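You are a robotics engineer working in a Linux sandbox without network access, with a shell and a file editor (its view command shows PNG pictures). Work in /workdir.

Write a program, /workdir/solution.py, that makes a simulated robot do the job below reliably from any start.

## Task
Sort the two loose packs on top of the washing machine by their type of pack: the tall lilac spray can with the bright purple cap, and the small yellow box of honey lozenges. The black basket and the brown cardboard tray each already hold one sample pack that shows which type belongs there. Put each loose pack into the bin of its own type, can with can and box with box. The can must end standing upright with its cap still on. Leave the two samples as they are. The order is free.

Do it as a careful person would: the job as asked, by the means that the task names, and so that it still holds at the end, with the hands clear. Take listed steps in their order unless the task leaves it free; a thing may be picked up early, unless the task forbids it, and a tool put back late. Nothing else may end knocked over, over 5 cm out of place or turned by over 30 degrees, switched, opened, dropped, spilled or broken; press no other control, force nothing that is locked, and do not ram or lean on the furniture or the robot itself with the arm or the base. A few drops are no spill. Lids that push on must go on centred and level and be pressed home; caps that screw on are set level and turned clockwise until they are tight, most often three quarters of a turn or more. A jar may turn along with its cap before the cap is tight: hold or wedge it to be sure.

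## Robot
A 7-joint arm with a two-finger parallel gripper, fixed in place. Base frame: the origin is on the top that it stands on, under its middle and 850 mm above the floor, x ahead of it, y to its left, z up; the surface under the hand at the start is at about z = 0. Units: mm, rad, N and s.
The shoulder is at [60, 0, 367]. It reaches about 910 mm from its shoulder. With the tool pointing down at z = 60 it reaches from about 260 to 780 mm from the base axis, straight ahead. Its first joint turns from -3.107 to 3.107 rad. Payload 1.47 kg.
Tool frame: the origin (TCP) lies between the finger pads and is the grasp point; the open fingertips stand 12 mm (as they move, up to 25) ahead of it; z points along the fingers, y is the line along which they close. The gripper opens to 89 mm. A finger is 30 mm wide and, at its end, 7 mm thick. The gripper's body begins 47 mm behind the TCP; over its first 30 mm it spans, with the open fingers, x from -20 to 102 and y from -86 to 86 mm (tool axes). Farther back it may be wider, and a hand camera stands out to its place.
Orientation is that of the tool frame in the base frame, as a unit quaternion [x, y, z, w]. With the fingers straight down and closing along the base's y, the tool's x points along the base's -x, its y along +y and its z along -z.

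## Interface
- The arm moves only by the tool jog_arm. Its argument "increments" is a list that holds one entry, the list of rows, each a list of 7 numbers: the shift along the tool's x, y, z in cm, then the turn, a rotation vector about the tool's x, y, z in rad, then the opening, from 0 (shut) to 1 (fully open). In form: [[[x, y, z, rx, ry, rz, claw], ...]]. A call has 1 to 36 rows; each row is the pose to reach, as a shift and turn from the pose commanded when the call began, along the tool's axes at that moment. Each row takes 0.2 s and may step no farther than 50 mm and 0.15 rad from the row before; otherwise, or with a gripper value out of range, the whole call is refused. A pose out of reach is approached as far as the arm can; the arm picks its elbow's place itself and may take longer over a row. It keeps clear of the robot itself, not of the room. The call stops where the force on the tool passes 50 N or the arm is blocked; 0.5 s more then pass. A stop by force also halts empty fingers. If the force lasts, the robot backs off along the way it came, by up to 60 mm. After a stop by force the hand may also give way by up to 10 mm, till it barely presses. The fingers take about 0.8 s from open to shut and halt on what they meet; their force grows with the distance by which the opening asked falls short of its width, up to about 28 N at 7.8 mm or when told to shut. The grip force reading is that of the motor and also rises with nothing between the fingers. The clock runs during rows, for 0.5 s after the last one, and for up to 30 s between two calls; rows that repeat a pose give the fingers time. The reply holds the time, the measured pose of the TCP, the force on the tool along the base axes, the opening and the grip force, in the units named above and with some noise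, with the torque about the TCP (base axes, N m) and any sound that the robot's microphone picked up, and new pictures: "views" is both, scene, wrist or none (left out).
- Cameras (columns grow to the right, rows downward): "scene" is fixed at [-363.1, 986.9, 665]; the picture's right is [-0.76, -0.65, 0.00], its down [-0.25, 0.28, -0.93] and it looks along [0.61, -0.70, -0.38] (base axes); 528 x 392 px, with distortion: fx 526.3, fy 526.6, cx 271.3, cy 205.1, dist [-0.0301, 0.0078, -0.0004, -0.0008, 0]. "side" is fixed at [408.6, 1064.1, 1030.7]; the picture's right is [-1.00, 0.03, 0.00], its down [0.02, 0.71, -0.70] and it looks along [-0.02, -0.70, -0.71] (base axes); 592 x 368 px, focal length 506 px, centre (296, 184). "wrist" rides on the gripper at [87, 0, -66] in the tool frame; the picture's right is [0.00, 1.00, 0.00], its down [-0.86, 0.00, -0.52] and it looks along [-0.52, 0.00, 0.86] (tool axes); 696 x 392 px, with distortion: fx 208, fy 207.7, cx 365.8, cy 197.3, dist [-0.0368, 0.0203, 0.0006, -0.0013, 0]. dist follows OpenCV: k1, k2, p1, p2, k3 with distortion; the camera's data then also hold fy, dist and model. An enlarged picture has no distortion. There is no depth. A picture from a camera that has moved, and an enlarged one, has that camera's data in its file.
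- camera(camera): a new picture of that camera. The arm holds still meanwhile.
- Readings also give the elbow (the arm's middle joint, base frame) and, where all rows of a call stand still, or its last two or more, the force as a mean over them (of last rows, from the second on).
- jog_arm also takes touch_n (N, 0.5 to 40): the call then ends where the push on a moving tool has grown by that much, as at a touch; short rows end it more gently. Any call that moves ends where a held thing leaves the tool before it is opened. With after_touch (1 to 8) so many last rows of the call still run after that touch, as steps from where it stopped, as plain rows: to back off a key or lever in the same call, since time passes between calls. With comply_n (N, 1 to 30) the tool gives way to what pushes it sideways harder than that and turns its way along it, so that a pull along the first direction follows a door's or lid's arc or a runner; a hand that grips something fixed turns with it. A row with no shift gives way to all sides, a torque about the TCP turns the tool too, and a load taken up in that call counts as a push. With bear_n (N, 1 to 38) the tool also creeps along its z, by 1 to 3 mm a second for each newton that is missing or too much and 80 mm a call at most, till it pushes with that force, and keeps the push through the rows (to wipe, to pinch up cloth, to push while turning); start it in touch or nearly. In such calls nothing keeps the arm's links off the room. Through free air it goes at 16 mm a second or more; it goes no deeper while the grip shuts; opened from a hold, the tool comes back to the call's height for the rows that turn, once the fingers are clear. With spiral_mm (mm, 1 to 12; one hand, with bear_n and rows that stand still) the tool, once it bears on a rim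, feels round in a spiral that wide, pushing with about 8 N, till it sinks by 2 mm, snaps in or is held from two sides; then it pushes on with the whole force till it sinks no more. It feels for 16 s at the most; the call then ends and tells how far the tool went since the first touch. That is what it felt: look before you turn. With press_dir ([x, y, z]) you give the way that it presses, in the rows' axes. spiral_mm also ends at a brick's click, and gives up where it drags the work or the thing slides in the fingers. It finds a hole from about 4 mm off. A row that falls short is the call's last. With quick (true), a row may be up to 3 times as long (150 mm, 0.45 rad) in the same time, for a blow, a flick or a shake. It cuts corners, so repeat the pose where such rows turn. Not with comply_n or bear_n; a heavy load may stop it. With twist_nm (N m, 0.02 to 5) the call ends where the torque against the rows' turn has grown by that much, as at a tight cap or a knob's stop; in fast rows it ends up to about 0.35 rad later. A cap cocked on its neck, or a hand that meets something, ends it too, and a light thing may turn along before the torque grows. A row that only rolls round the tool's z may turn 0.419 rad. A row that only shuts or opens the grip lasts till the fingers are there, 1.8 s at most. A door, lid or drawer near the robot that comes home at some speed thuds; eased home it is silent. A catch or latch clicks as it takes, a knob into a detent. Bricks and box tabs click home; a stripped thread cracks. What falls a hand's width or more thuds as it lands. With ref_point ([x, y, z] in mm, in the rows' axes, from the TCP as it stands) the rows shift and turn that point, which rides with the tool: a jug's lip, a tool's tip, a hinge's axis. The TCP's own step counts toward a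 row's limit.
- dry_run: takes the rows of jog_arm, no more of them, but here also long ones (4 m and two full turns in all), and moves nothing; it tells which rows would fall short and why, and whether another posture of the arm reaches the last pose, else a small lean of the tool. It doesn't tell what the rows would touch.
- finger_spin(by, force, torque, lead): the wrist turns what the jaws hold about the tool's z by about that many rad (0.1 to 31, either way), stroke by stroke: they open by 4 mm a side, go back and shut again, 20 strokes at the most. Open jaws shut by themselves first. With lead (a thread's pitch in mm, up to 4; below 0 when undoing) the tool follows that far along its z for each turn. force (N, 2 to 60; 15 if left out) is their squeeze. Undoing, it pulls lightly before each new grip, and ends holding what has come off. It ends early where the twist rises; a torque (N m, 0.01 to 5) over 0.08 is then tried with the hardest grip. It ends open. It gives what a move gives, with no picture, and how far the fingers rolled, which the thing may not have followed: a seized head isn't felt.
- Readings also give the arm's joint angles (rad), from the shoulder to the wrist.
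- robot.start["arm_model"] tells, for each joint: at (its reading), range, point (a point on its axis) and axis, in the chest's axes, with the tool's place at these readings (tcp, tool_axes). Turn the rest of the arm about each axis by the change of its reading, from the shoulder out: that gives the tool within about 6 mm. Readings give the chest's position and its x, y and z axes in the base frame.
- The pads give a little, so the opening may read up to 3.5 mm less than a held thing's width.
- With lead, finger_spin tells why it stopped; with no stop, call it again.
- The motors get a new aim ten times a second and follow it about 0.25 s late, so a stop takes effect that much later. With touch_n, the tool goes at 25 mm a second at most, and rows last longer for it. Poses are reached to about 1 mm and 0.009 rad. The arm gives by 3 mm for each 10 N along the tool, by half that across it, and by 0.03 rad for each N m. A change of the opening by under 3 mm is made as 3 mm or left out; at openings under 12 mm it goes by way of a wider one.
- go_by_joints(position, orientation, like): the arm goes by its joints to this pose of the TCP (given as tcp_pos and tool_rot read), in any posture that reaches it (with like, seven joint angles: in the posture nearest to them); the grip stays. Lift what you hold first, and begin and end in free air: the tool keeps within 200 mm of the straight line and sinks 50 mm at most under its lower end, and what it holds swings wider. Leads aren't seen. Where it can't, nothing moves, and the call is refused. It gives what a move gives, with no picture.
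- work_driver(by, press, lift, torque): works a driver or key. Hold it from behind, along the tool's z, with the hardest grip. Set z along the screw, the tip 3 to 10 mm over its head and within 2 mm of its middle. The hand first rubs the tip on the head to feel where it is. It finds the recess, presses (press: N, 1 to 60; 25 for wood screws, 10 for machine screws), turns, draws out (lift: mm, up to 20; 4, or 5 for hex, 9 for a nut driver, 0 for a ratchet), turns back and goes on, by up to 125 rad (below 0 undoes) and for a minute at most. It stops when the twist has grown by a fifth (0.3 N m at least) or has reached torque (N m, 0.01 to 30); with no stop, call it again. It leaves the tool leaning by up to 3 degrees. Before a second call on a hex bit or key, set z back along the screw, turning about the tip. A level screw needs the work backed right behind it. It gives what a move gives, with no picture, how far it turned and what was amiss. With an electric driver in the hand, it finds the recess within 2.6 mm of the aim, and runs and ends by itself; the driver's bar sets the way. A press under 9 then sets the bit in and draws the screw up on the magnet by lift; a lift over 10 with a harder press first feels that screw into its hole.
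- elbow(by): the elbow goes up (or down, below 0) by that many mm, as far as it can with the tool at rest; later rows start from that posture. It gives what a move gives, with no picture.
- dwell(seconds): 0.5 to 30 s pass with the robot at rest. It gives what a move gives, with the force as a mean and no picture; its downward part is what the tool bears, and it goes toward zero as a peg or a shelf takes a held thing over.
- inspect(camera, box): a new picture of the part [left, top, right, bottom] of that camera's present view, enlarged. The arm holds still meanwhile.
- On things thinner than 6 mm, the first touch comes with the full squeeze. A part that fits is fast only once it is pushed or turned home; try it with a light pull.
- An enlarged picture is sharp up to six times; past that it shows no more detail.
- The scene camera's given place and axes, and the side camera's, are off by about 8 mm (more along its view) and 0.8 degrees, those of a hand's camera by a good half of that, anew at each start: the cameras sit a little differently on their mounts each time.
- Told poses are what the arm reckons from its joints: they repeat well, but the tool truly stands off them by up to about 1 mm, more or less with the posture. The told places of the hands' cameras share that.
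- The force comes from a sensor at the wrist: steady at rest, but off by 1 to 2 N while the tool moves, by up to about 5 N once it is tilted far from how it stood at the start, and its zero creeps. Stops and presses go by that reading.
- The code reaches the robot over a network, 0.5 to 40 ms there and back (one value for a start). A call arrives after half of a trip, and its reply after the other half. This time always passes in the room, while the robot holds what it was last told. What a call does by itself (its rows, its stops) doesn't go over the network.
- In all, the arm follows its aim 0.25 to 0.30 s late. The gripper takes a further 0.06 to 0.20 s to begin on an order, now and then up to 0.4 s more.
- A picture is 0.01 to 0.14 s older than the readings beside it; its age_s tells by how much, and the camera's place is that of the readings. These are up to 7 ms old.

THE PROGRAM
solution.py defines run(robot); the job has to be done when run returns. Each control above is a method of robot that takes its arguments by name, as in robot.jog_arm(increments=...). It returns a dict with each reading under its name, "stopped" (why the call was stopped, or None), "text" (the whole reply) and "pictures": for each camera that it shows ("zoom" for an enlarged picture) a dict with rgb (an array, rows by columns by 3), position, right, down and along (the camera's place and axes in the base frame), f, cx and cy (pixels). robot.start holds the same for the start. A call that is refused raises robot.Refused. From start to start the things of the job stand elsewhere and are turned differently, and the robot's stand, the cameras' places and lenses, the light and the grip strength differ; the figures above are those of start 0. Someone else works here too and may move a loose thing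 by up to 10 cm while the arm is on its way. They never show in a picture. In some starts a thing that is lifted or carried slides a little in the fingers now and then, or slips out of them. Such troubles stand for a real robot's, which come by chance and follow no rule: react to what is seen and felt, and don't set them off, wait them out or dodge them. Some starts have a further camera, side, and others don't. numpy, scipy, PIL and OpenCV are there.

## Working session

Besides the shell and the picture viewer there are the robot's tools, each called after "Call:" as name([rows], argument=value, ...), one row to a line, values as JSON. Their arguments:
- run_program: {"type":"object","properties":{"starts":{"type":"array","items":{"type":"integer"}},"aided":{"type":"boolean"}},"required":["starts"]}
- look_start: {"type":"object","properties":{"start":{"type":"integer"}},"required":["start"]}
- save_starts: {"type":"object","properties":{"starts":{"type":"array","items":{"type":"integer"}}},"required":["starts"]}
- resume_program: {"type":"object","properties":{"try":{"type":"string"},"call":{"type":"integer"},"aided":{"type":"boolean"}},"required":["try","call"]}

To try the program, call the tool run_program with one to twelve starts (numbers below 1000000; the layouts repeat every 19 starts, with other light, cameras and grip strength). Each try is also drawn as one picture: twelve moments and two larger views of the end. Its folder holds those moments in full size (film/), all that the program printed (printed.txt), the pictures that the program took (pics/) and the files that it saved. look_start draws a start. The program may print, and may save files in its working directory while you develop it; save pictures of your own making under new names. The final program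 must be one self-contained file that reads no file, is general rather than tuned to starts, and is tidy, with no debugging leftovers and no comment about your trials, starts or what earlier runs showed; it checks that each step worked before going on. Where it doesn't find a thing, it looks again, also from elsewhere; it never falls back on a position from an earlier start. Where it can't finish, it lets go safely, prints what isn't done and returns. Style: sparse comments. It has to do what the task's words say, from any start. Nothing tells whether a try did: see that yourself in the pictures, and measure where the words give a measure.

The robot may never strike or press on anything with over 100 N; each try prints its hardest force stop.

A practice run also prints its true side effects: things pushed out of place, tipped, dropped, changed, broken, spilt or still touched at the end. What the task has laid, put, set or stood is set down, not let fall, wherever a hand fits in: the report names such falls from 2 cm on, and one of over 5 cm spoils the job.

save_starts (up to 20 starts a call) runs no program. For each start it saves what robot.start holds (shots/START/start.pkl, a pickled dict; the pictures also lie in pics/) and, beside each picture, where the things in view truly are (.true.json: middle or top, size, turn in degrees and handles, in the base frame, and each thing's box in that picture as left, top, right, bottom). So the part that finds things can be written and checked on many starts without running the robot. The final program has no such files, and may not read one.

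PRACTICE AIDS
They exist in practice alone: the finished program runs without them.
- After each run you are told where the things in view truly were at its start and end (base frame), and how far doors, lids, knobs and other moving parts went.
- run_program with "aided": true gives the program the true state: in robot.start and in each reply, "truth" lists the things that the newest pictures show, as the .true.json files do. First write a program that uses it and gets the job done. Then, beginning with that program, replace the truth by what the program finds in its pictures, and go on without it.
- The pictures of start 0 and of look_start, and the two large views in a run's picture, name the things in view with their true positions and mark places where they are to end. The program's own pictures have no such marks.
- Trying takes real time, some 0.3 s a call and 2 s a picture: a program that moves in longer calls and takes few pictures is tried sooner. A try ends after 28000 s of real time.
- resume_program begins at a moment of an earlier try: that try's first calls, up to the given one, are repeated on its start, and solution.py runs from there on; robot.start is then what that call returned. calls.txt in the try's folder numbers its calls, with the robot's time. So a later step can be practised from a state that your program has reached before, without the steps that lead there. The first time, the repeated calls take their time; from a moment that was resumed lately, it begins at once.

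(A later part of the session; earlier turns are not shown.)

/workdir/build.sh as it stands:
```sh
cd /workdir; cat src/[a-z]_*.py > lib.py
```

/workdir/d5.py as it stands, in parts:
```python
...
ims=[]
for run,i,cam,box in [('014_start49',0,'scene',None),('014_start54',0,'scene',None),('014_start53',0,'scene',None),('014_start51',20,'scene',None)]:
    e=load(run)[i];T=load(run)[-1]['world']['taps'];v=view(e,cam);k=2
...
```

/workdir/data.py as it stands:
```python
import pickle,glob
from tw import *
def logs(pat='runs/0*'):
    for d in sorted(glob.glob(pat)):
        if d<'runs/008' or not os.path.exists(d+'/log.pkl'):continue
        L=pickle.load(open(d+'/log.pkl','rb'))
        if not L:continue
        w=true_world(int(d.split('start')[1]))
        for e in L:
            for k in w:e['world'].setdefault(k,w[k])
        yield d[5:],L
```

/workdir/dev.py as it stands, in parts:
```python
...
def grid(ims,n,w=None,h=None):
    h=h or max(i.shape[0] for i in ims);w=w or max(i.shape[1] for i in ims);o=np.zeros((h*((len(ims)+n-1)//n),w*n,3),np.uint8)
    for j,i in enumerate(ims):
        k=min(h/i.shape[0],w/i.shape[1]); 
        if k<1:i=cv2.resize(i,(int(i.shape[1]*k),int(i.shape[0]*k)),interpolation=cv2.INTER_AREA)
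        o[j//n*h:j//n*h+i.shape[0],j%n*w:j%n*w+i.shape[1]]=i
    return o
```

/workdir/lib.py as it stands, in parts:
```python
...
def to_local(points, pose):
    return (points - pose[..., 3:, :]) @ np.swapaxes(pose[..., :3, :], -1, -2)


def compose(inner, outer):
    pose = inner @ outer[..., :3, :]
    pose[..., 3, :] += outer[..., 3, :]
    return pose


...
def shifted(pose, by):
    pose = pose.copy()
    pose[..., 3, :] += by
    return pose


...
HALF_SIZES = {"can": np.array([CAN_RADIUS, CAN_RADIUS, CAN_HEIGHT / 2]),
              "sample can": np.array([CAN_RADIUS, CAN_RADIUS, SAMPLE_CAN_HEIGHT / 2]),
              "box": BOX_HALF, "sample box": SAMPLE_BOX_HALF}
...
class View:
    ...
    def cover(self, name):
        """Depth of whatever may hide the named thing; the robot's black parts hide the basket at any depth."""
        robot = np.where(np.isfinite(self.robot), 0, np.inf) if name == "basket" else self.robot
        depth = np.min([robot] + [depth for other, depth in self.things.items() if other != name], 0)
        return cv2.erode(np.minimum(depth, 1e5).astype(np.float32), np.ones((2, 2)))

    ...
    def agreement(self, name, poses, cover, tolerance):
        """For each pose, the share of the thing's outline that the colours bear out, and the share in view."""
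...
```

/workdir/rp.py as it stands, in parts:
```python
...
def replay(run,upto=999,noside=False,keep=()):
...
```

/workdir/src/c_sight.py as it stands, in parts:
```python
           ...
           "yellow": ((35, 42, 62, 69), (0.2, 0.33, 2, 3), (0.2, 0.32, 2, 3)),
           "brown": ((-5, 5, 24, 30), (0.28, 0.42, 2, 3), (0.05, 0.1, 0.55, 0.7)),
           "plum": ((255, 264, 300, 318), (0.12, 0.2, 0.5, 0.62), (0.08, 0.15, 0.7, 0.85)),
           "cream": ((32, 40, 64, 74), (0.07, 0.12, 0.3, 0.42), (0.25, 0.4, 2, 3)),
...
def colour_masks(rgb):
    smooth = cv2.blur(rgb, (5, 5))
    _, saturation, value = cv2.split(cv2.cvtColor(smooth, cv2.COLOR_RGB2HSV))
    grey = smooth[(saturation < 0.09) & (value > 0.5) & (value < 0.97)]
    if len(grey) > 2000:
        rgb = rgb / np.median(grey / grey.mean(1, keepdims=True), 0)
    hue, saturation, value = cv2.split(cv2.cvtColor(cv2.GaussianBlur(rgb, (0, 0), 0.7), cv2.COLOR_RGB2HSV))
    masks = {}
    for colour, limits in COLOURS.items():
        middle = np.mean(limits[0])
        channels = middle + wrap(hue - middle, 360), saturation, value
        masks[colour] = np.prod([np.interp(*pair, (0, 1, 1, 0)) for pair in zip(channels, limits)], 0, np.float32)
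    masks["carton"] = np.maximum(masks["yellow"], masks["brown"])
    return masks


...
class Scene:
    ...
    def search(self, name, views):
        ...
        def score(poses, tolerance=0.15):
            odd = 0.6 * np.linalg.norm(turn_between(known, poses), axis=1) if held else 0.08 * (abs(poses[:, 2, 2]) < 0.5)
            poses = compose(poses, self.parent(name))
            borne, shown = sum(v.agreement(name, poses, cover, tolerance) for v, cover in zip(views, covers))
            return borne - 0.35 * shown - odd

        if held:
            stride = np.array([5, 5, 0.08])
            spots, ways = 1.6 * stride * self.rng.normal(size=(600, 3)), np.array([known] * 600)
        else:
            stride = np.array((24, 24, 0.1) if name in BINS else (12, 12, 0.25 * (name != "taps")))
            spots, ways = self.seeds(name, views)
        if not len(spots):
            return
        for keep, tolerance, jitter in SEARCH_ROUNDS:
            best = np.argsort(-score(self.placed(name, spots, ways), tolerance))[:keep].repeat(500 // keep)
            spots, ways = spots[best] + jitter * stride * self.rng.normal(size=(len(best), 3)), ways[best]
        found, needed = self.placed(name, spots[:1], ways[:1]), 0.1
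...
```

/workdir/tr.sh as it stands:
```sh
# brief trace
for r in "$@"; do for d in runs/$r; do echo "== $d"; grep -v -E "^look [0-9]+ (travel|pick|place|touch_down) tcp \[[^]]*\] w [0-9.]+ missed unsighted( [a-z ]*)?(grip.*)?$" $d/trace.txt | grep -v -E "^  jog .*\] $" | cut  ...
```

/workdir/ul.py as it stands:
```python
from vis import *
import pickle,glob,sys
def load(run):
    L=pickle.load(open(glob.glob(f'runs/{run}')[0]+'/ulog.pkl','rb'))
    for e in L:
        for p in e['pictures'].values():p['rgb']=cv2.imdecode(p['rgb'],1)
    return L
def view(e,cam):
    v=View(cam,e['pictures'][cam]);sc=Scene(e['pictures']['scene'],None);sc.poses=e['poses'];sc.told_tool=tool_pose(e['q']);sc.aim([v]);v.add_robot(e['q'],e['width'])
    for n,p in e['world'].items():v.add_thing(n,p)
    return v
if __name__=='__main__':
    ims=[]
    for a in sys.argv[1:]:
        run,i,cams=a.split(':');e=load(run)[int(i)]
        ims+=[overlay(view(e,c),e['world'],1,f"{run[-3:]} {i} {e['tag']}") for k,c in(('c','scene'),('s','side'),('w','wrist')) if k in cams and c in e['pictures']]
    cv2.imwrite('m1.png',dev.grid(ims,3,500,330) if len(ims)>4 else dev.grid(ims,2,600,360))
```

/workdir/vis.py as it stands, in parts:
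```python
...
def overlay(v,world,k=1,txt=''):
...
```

```bash
cd /workdir; export OMP_NUM_THREADS=1 OPENBLAS_NUM_THREADS=1; cp -r src src.bak2; python - <<'E'
import re
p='src/c_sight.py';s=open(p).read()
s=s.replace("""            spots, ways = 1.6 * stride * self.rng.normal(size=(600, 3)), np.array([known] * 600)
""","""            spots, ways = 1.6 * stride * self.rng.normal(size=(1200, 3)), np.array([known] * 1200)
            sunk = self.rng.uniform(-0.25, 1, (700, 1)) * HALF_SIZES[name].max()
            spots[:700, :2] -= sunk * self.told_tool[[2, 0], 2]
""")
open(p,'w').write(s)
E
bash build.sh; python - <<'E'
from rp import *
replay('014_start54',12); print(); replay('014_start51',30)
E
W=150 bash tr.sh 014_start53 | tail -22
```

```text
1 survey +taps 
5 pick can [-28.4   0.5  11.5] rot 0.02 | was [-28.   0.  11.]
6 recover MISSED can can [-28.4   0.5  11.6] rot 0.02 | was [-23.   0.  13.]
7 travel tray23 MISSED can can [-28.6   0.5  11.7] rot 0.02 | was [-23.   0.  13.]
8 recover MISSED can can [-28.7   0.5  11.7] rot 0.02 | was [-23.   0.  13.]
9 travel MISSED can can [-28.8   0.5  11.9] rot 0.02 | was [-23.   0.  13.]
10 place MISSED can can [-28.8   0.5  12. ] rot 0.02 | was [-23.   0.  14.]
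11 touch_down MISSED can can [-28.8   0.5  12. ] rot 0.02 | was [-23.   0.  14.]

1 survey taps7 
6 pick box [-1.4  0.5 25.2] rot 0.01 | was [-1.  1. 25.]
7 recover +box 
11 pick box [-0.8  0.7 25.1] rot 0.01 | was [-1.  1. 25.]
12 travel box [-1.1  0.6 23.4] rot 0.01 | was [-1.  1. 23.]
13 travel box [-1.5  0.8 22.6] rot 0.01 | was [-2.  1. 23.]
14 place box [-1.9  0.  23.5] rot 0.00 | was [-2.  0. 23.]
15 touch_down box [-2.8  0.  24.3] rot 0.01 | was [-3. -0. 24.]
21 pick can [-28.4  -1.1  10.6] rot 0.02 | was [-28.  -1.  11.]
22 recover can83 can [-111.4   -4.9    7.9] rot 0.04 | was [-26.  -1.  11.]
23 recover tray25 can [-109.4   -5.7    4.3] rot 0.05 | was [-26.  -1.  11.]
24 travel can [-111.2   -7.2    6.1] rot 0.07 | was [-25.  -1.  11.]
25 recover can [-112.9   -7.9    5.1] rot 0.08 | was [-25.  -1.  11.]
26 travel can [-112.1   -8.6    5.2] rot 0.09 | was [-25.  -1.  11.]
27 recover can [-110.7   -9.3    6.2] rot 0.09 | was [-25.  -1.  11.]
28 travel can [-110.   -10.4    6. ] rot 0.09 | was [ 5. -3. -3.]
29 recover can [-109.8  -11.7    6. ] rot 0.10 | was [14. -3. -8.]
look 6 recover tcp [270. 307. 125.] w 20.0 +box missed taps unsighted 
plan box basket 10s cost 2901 (890 1803)
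look 7 travel tcp [270. 316. 160.] w 49.9 missed taps unsighted 
look 8 pick tcp [273. 311. 110.] w 49.9 missed taps unsighted 
look 9 pick tcp [272. 303.  66.] w 49.9 missed taps unsighted 
!! injected drop ['place', 'travel', 'follow']
look 11 recover tcp [376. 208. 208.] w 20.0 missed unsighted box 
look 12 survey tcp [388. 340. 406.] w 20.0 missed unsighted box 
look 13 survey tcp [266. 296. 413.] w 20.0 missed unsighted box 
look 14 survey tcp [145. 200. 404.] w 20.0 missed unsighted box 
look 15 survey tcp [355. 534. 416.] w 20.0 missed unsighted box 
plan can tray 10s cost 818 (168 129)
  jog t 223.2 [523.7 391.4 158.6] aim [523.4 391.1 143.5] w 53.1 22.3 f [-0.7, -0.4, -2.6] stopped in row 17: the force on the tool changed by as much
look 25 survey tcp [535. 488. 386.] w 81.6 missed unsighted box 
look 26 survey tcp [454. 502. 253.] w 81.6 missed unsighted box 
look 27 survey tcp [196. 418. 357.] w 81.6 missed unsighted box 
look 28 survey tcp [ 98. 391. 260.] w 81.6 missed unsighted box 
look 29 survey tcp [477. 260. 457.] w 81.6 missed unsighted box 
look 30 survey tcp [368. 192. 337.] w 81.6 missed unsighted box 
look 31 survey tcp [311. 137. 353.] w 81.6 missed unsighted box 
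look 32 survey tcp [508. 290. 357.] w 81.6 missed unsighted box 
look 33 survey tcp [210. 287. 239.] w 81.6 missed unsighted box 
```

```bash
cd /workdir; export OMP_NUM_THREADS=1 OPENBLAS_NUM_THREADS=1; cat > d7.py <<'E'
from rp import *
sc,out=replay('014_start54',7,keep=(6,))
i,V,W=out[0];k=sc.poses['can'];g=-sc.told_tool[:3,2]
for s in range(0,125,10):
    P=compose(shifted(k,g*s)[None],sc.poses['arm'])
    print(s,[ (v.camera,v.agreement('can',P,v.cover('can'),.15)[:,0].round(2).tolist(),v.agreement('can',P,v.cover('can'),.3)[0,0].round(2)) for v in V])
P=compose(shifted(k,g*70),sc.poses['arm'])
ims=[overlay(v,{'can':P},1,'') for v in V]+[cv2.cvtColor((np.maximum(v.masks['purple'],.5*v.masks['lilac'])*255).astype(np.uint8),cv2.COLOR_GRAY2BGR) for v in V]
cv2.imwrite('m1.png',dev.grid(ims,3,500,330))
E
python d7.py
```

```text
1 survey +taps 
5 pick can [-28.4   0.5  11.5] rot 0.02 | was [-28.   0.  11.]
6 recover MISSED can can [-28.4   0.5  11.6] rot 0.02 | was [-23.   0.  13.]
0 [('scene', [0.03, 0.31], np.float64(0.03)), ('side', [0.0, 0.29], np.float64(0.0)), ('wrist', [0.07, 1.0], np.float64(0.1))]
10 [('scene', [0.03, 0.31], np.float64(0.03)), ('side', [0.0, 0.27], np.float64(0.01)), ('wrist', [0.1, 0.98], np.float64(0.12))]
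20 [('scene', [0.03, 0.32], np.float64(0.03)), ('side', [0.01, 0.23], np.float64(0.01)), ('wrist', [0.14, 1.0], np.float64(0.15))]
30 [('scene', [0.03, 0.32], np.float64(0.03)), ('side', [0.01, 0.2], np.float64(0.07)), ('wrist', [0.18, 0.98], np.float64(0.33))]
40 [('scene', [0.04, 0.36], np.float64(0.03)), ('side', [0.04, 0.12], np.float64(0.01)), ('wrist', [0.33, 1.0], np.float64(0.41))]
50 [('scene', [0.04, 0.36], np.float64(0.03)), ('side', [0.06, 0.09], np.float64(0.04)), ('wrist', [0.36, 0.96], np.float64(0.45))]
60 [('scene', [0.04, 0.38], np.float64(0.03)), ('side', [0.01, 0.03], np.float64(0.0)), ('wrist', [0.23, 0.94], np.float64(0.34))]
70 [('scene', [0.04, 0.39], np.float64(0.04)), ('side', [0.01, 0.03], np.float64(0.01)), ('wrist', [0.2, 0.94], np.float64(0.26))]
80 [('scene', [0.05, 0.43], np.float64(0.05)), ('side', [0.01, 0.04], np.float64(0.0)), ('wrist', [0.18, 0.94], np.float64(0.25))]
90 [('scene', [0.05, 0.49], np.float64(0.05)), ('side', [0.01, 0.05], np.float64(0.0)), ('wrist', [0.17, 0.91], np.float64(0.23))]
100 [('scene', [0.05, 0.56], np.float64(0.04)), ('side', [0.0, 0.04], np.float64(0.0)), ('wrist', [0.1, 0.77], np.float64(0.14))]
110 [('scene', [0.05, 0.62], np.float64(0.04)), ('side', [0.01, 0.08], np.float64(0.0)), ('wrist', [0.09, 0.77], np.float64(0.12))]
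120 [('scene', [0.04, 0.72], np.float64(0.03)), ('side', [0.0, 0.06], np.float64(0.0)), ('wrist', [0.11, 0.86], np.float64(0.15))]
```

View /workdir/m1.png

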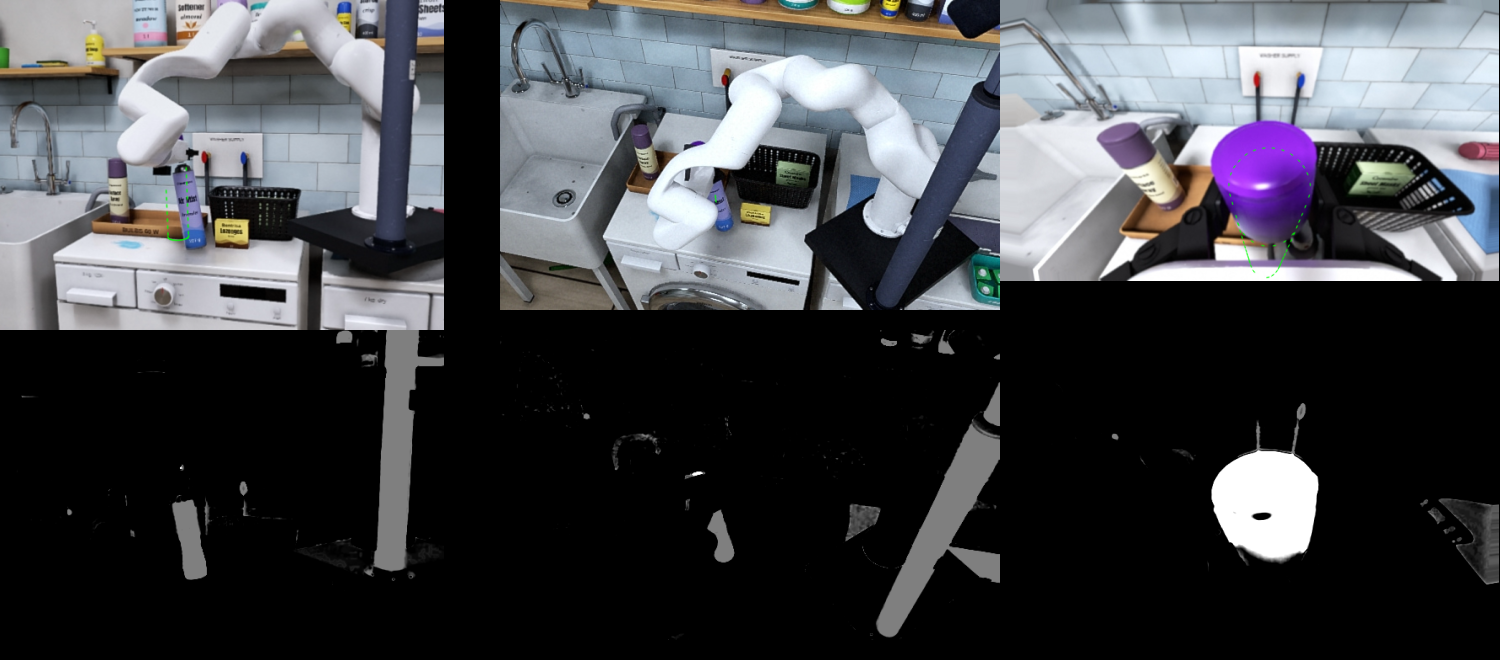

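```bash
cd /workdir; export OMP_NUM_THREADS=1 OPENBLAS_NUM_THREADS=1; cat > d8.py <<'E'
from ul import *
ims=[]
for a in sys.argv[1:]:
    run,i=a.split(':');e=load(run)[int(i)];v=view(e,'wrist')
    c=to_local(e['world']['basket'][3:],v.pose)[0];px=(v.centre+v.f*c[:2]/c[2]).astype(int);r=int(150*v.f/c[2])
    sl=np.s_[max(px[1]-r,0):px[1]+r,max(px[0]-r,0):px[0]+r]
    ims+=[(v.rgb[sl][...,::-1]**.6*255).astype(np.uint8),cv2.cvtColor((v.masks['yellow'][sl]*255).astype(np.uint8),8),cv2.cvtColor((v.masks['carton'][sl]*255).astype(np.uint8),8)]
cv2.imwrite('m1.png',dev.grid([cv2.resize(i,(250,250),interpolation=cv2.INTER_CUBIC) for i in ims],6,250,250))
E
python d8.py 014_start53:{11,12,13,14,26,29} 014_start50:{39,40}
```

```text
(no output)
```

View /workdir/m1.png

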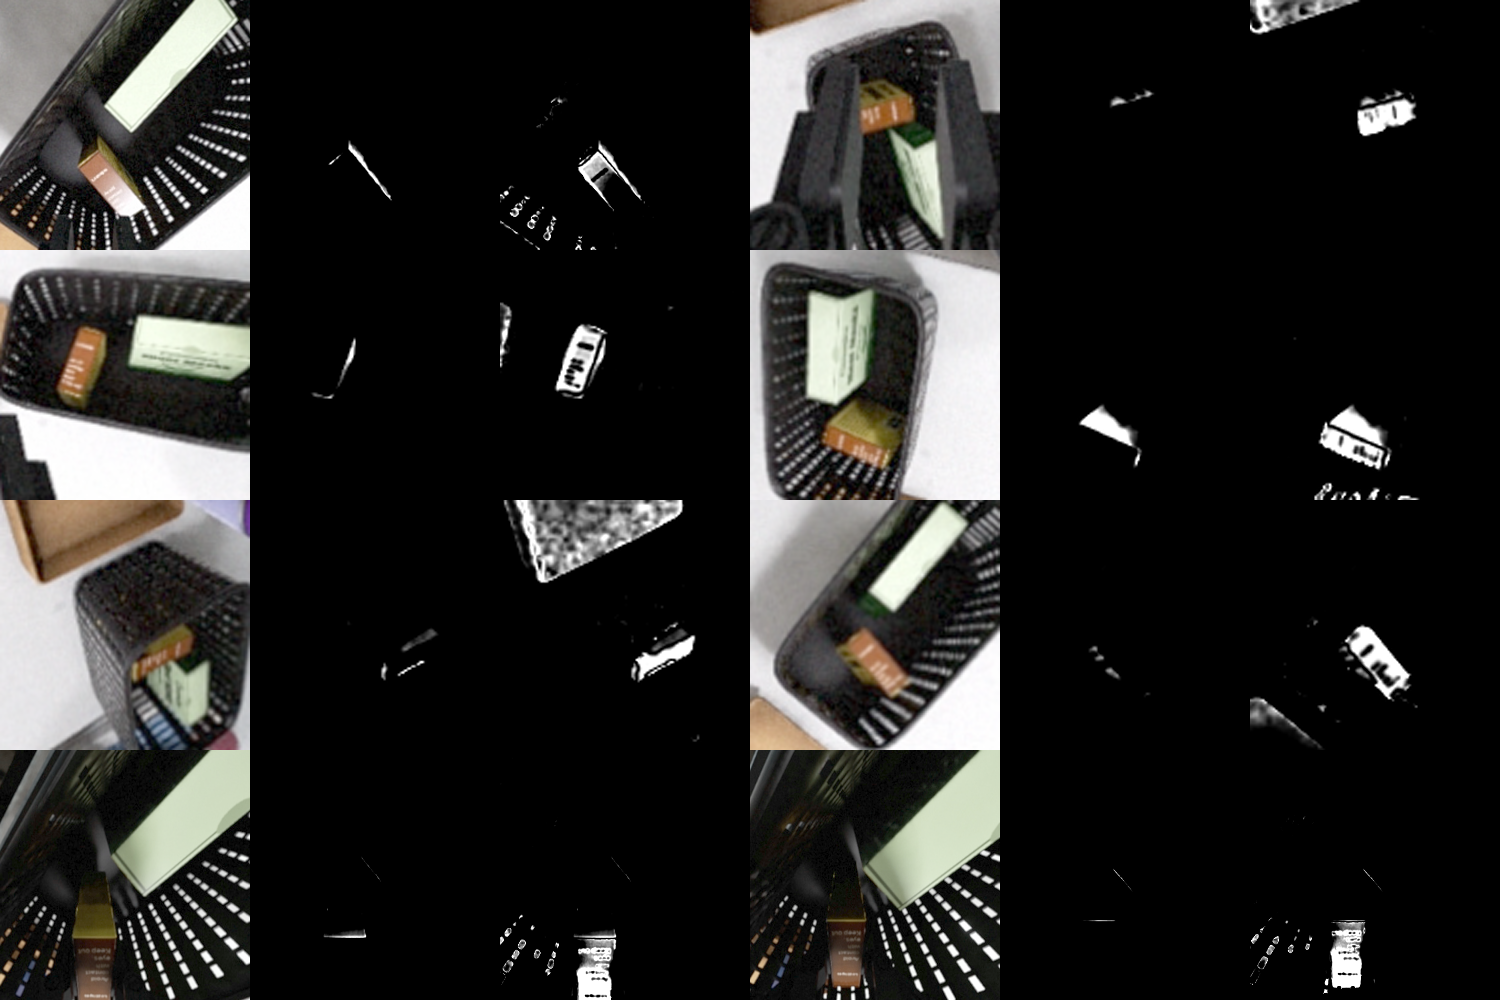

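```bash
cd /workdir; export OMP_NUM_THREADS=1 OPENBLAS_NUM_THREADS=1; python - <<'E'
p='src/c_sight.py';s=open(p).read()
s=s.replace('''           "brown": ((-5, 5, 24, 30), (0.28, 0.42, 2, 3), (0.05, 0.1, 0.55, 0.7)),
''','''           "olive": ((33, 40, 62, 72), (0.45, 0.62, 2, 3), (0.03, 0.06, 2, 3)),
           "brown": ((-5, 5, 24, 30), (0.28, 0.42, 2, 3), (0.05, 0.1, 0.55, 0.7)),
''')
s=s.replace('''    masks["carton"] = np.maximum(masks["yellow"], masks["brown"])
''','''    masks["yellow"] = np.maximum(masks["yellow"], masks["olive"])
    masks["carton"] = cv2.morphologyEx(np.maximum(masks["yellow"], masks["brown"]), cv2.MORPH_CLOSE, np.ones((4, 4)))
''').replace("np.ones((4, 4)))\n    return masks","np.ones((5, 5)))\n    return masks")
open(p,'w').write(s)
E
bash build.sh; python d8.py 014_start53:{11,12,13,14,26,29} 014_start50:{39,40}; Q=1 python rp.py 014_start53
```

```text
== runs/014_start53
1 survey +taps 
2 travel MISSED taps 
3 travel MISSED taps 
4 pick MISSED taps 
5 pick MISSED taps 
6 recover MISSED taps 
7 travel MISSED taps 
8 pick MISSED taps 
9 pick MISSED taps 
11 recover +box 
```

View /workdir/m1.png

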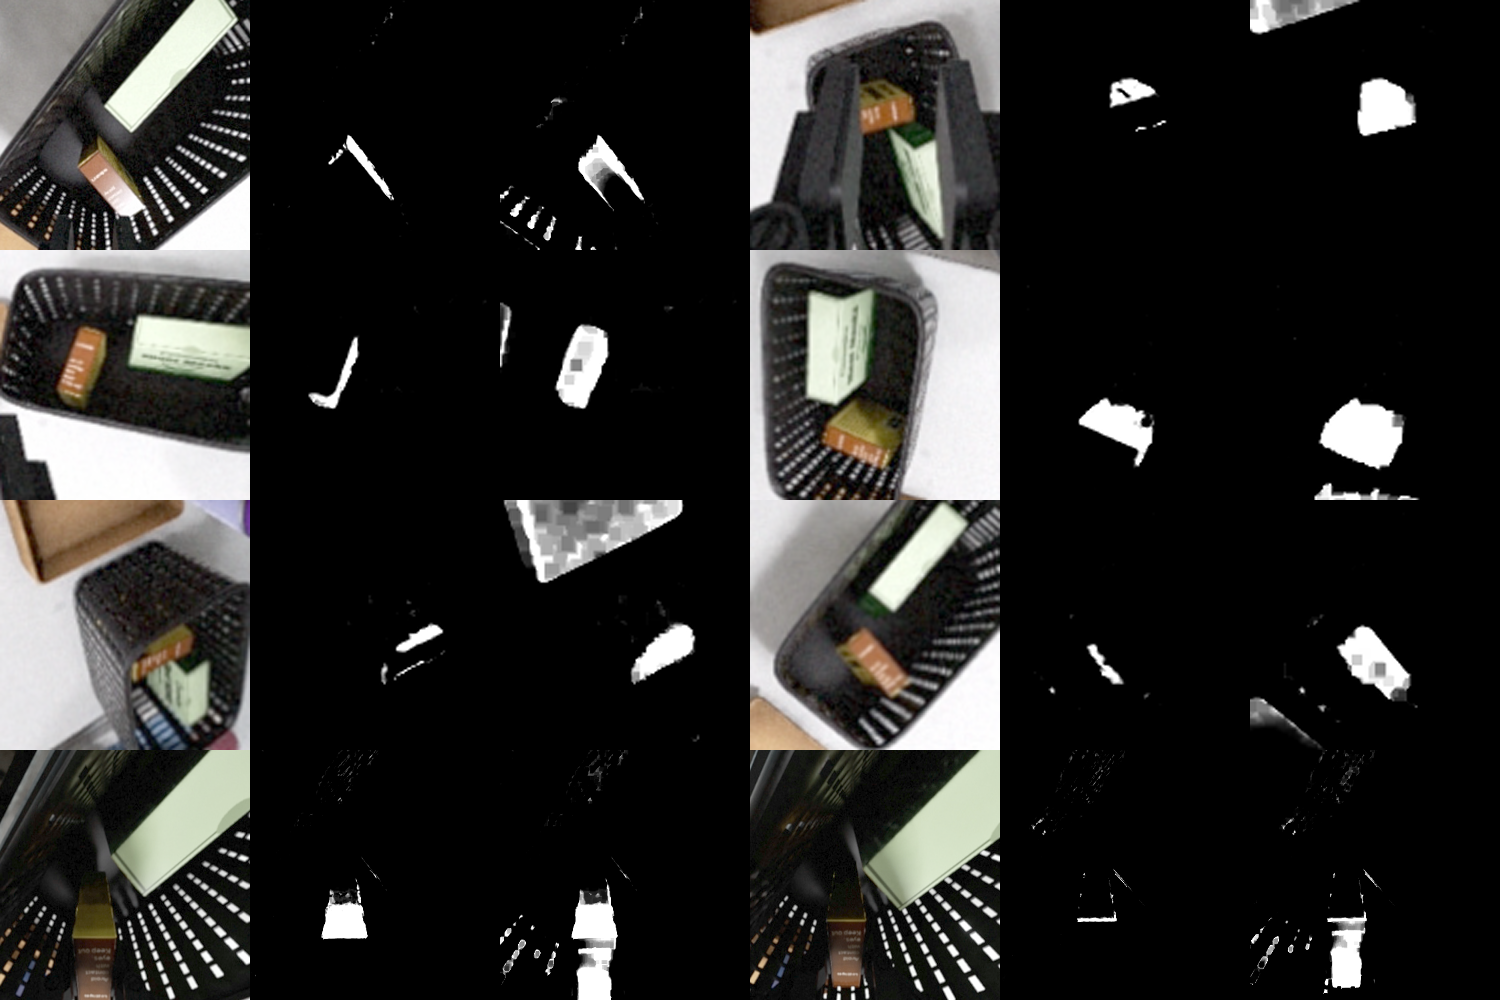

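```bash
cd /workdir; export OMP_NUM_THREADS=1 OPENBLAS_NUM_THREADS=1; python ul.py 014_start53:1:csw 014_start53:3:csw; cat sq.py | head -40; (time python sq.py '0*') > sq2.txt 2>&1; tail -30 sq2.txt | cut -c1-200
```

```text
from vis import *
from data import logs
import sys,time,os
show=[int(x) for x in sys.argv[2:]];ims=[];ALL={}
for d,L in logs('runs/'+sys.argv[1]):
    sc=Scene(L[0]['pictures']['scene'],np.random.default_rng(0));print(d);prev=None
    for i,e in enumerate(L):
        if e['held'] and not sc.held: sc.take(*e['held'])
        if sc.held and not e['held']: sc.put(shifted(tool_pose(prev['q']),-20*UP))
        P={k:v for k,v in e['pictures'].items() if k!='side' or os.environ.get('SIDE')}
        t=time.time();V=sc.update(P,e['q'],e['width']);prev=e;E=errors(sc.world,e['world'])
        for n,x in E.items():
            if x is not None and i:ALL.setdefault(n+(' held' if n==sc.held else ''),[]).append(np.abs(x))
        if os.environ.get('V') or i in(1,len(L)-1):print('%2d %-8s'%(i,e['tag'][:8]),fmt(E),[t.get('tilt') for t in e['truth'] if t['name']=='air freshener can'][:1] if sc.held=='can' else '',*sc.missed,'|',*(set(SHAPES)-sc.sighted))
        if i in show:ims+=[overlay(v,sc.world,1,'%d %s'%(i,e['tag'])) for v in V if v.camera in os.environ.get('CAM','wrist')]
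    print('  cam',sc.poses['wrist'][3].round(1),np.degrees(turn_between(NO_GRIP,sc.poses['wrist'])).round(2))
for n,x in ALL.items():print('%-11s'%n,*[np.percentile(x,p,axis=0).round(1) for p in(50,90,100)])
if ims:cv2.imwrite('m1.png',dev.grid(ims,2))
  cam [ 3.2 -1.4 -8.4] [-0.36  0.11  0.11]
010_start18
 1 survey   bet:   3 -1   0 tay:   3 -1  -0 can:   1  0   0 box:   3  1  -0 san: 150-76  90 sox:   3  0   0 tps:   3 -0   0  | sample can
16 survey   bet:   3 -1   0 tay:   2 -1  -1 can:   1 -0   0 box:   2  0   1 san:  23-12  90 sox:   3  1  -0 tps:   3  0   0  |
  cam [-5.  -0.1  6.2] [0.23 0.04 0.15]
010_start22
 1 survey   bet:   6 -1  -0 tay:   6  0  -0 can:   2  1   0 box:   4 -0  -2 san:   7  1   0 sox:   5  0  -0 tps:   6  1  -0  |
16 survey   bet:   2 -0  -0 tay:   4  0  -0 can:   4  0   0 box:   5  1   1 san:   5 -1   0 sox:   5  0  -1 tps:   4  0  -1  |
  cam [1.8 1.  3.4] [ 0.4   0.15 -0.06]
010_start26
 1 survey   bet:   4 -0  -0 tay:   6 -0  -0 can:   1  1   0 box:   3 -0  -0 san:   3  0   0 sox:   3  1   0 tps:   2  1  -0  |
16 survey   bet:   3  0  -0 tay:   2  1  -0 can:   3  0   0 box:   7  1  -1 san:   3 -1   0 sox:   5  1  -0 tps:   3  1  -0  |
  cam [-1.3  3.   4.5] [ 0.53 -0.17 -0.25]
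010_start28
 1 survey   bet:   1 -0  -0 tay:   2  1   0 can:   0  0   0 box:   3 -0  -0 san:   2 -0   0 sox:   2  1  -0 tps:   1  1   0  | box
16 survey   bet:   1 -1  -0 tay:   2 -1   0 can:   4  1   1 box:   4 -1   1 san:   4 -2   0 sox:   1  1  -0 tps:   3 -0   0  |
  cam [ 1.  -1.6 -2.2] [-0.38 -0.39  0.41]
basket      [2.9 0.4 0.3] [4.  1.2 0.6] [6.3 2.  1.5]
tray        [3.  0.3 0.2] [5.3 0.8 0.5] [7.1 1.  0.8]
can         [2.  0.6 0.2] [3.8 1.2 0.3] [5.8 1.9 1.1]
box         [3.1 0.4 0.4] [4.9 3.2 0.9] [8.8 7.5 2.6]
sample can  [3.7 0.6 0.2] [8.  1.5 0.4] [151.2  75.9  90.1]
sample box  [3.3 0.8 0.3] [5.3 1.6 0.9] [16.4  4.2 69.2]
taps        [3.  0.9 0.3] [5.  1.8 1. ] [6.7 2.5 1.8]
box held    [2.2 0.6 0.3] [3.8 2.  0.6] [ 76.2 132.2  17.7]
can held    [2.  1.  0.5] [3.1 1.7 2.7] [5.1 2.5 7.2]

real	5m29.183s
user	5m26.294s
sys	0m2.626s
```

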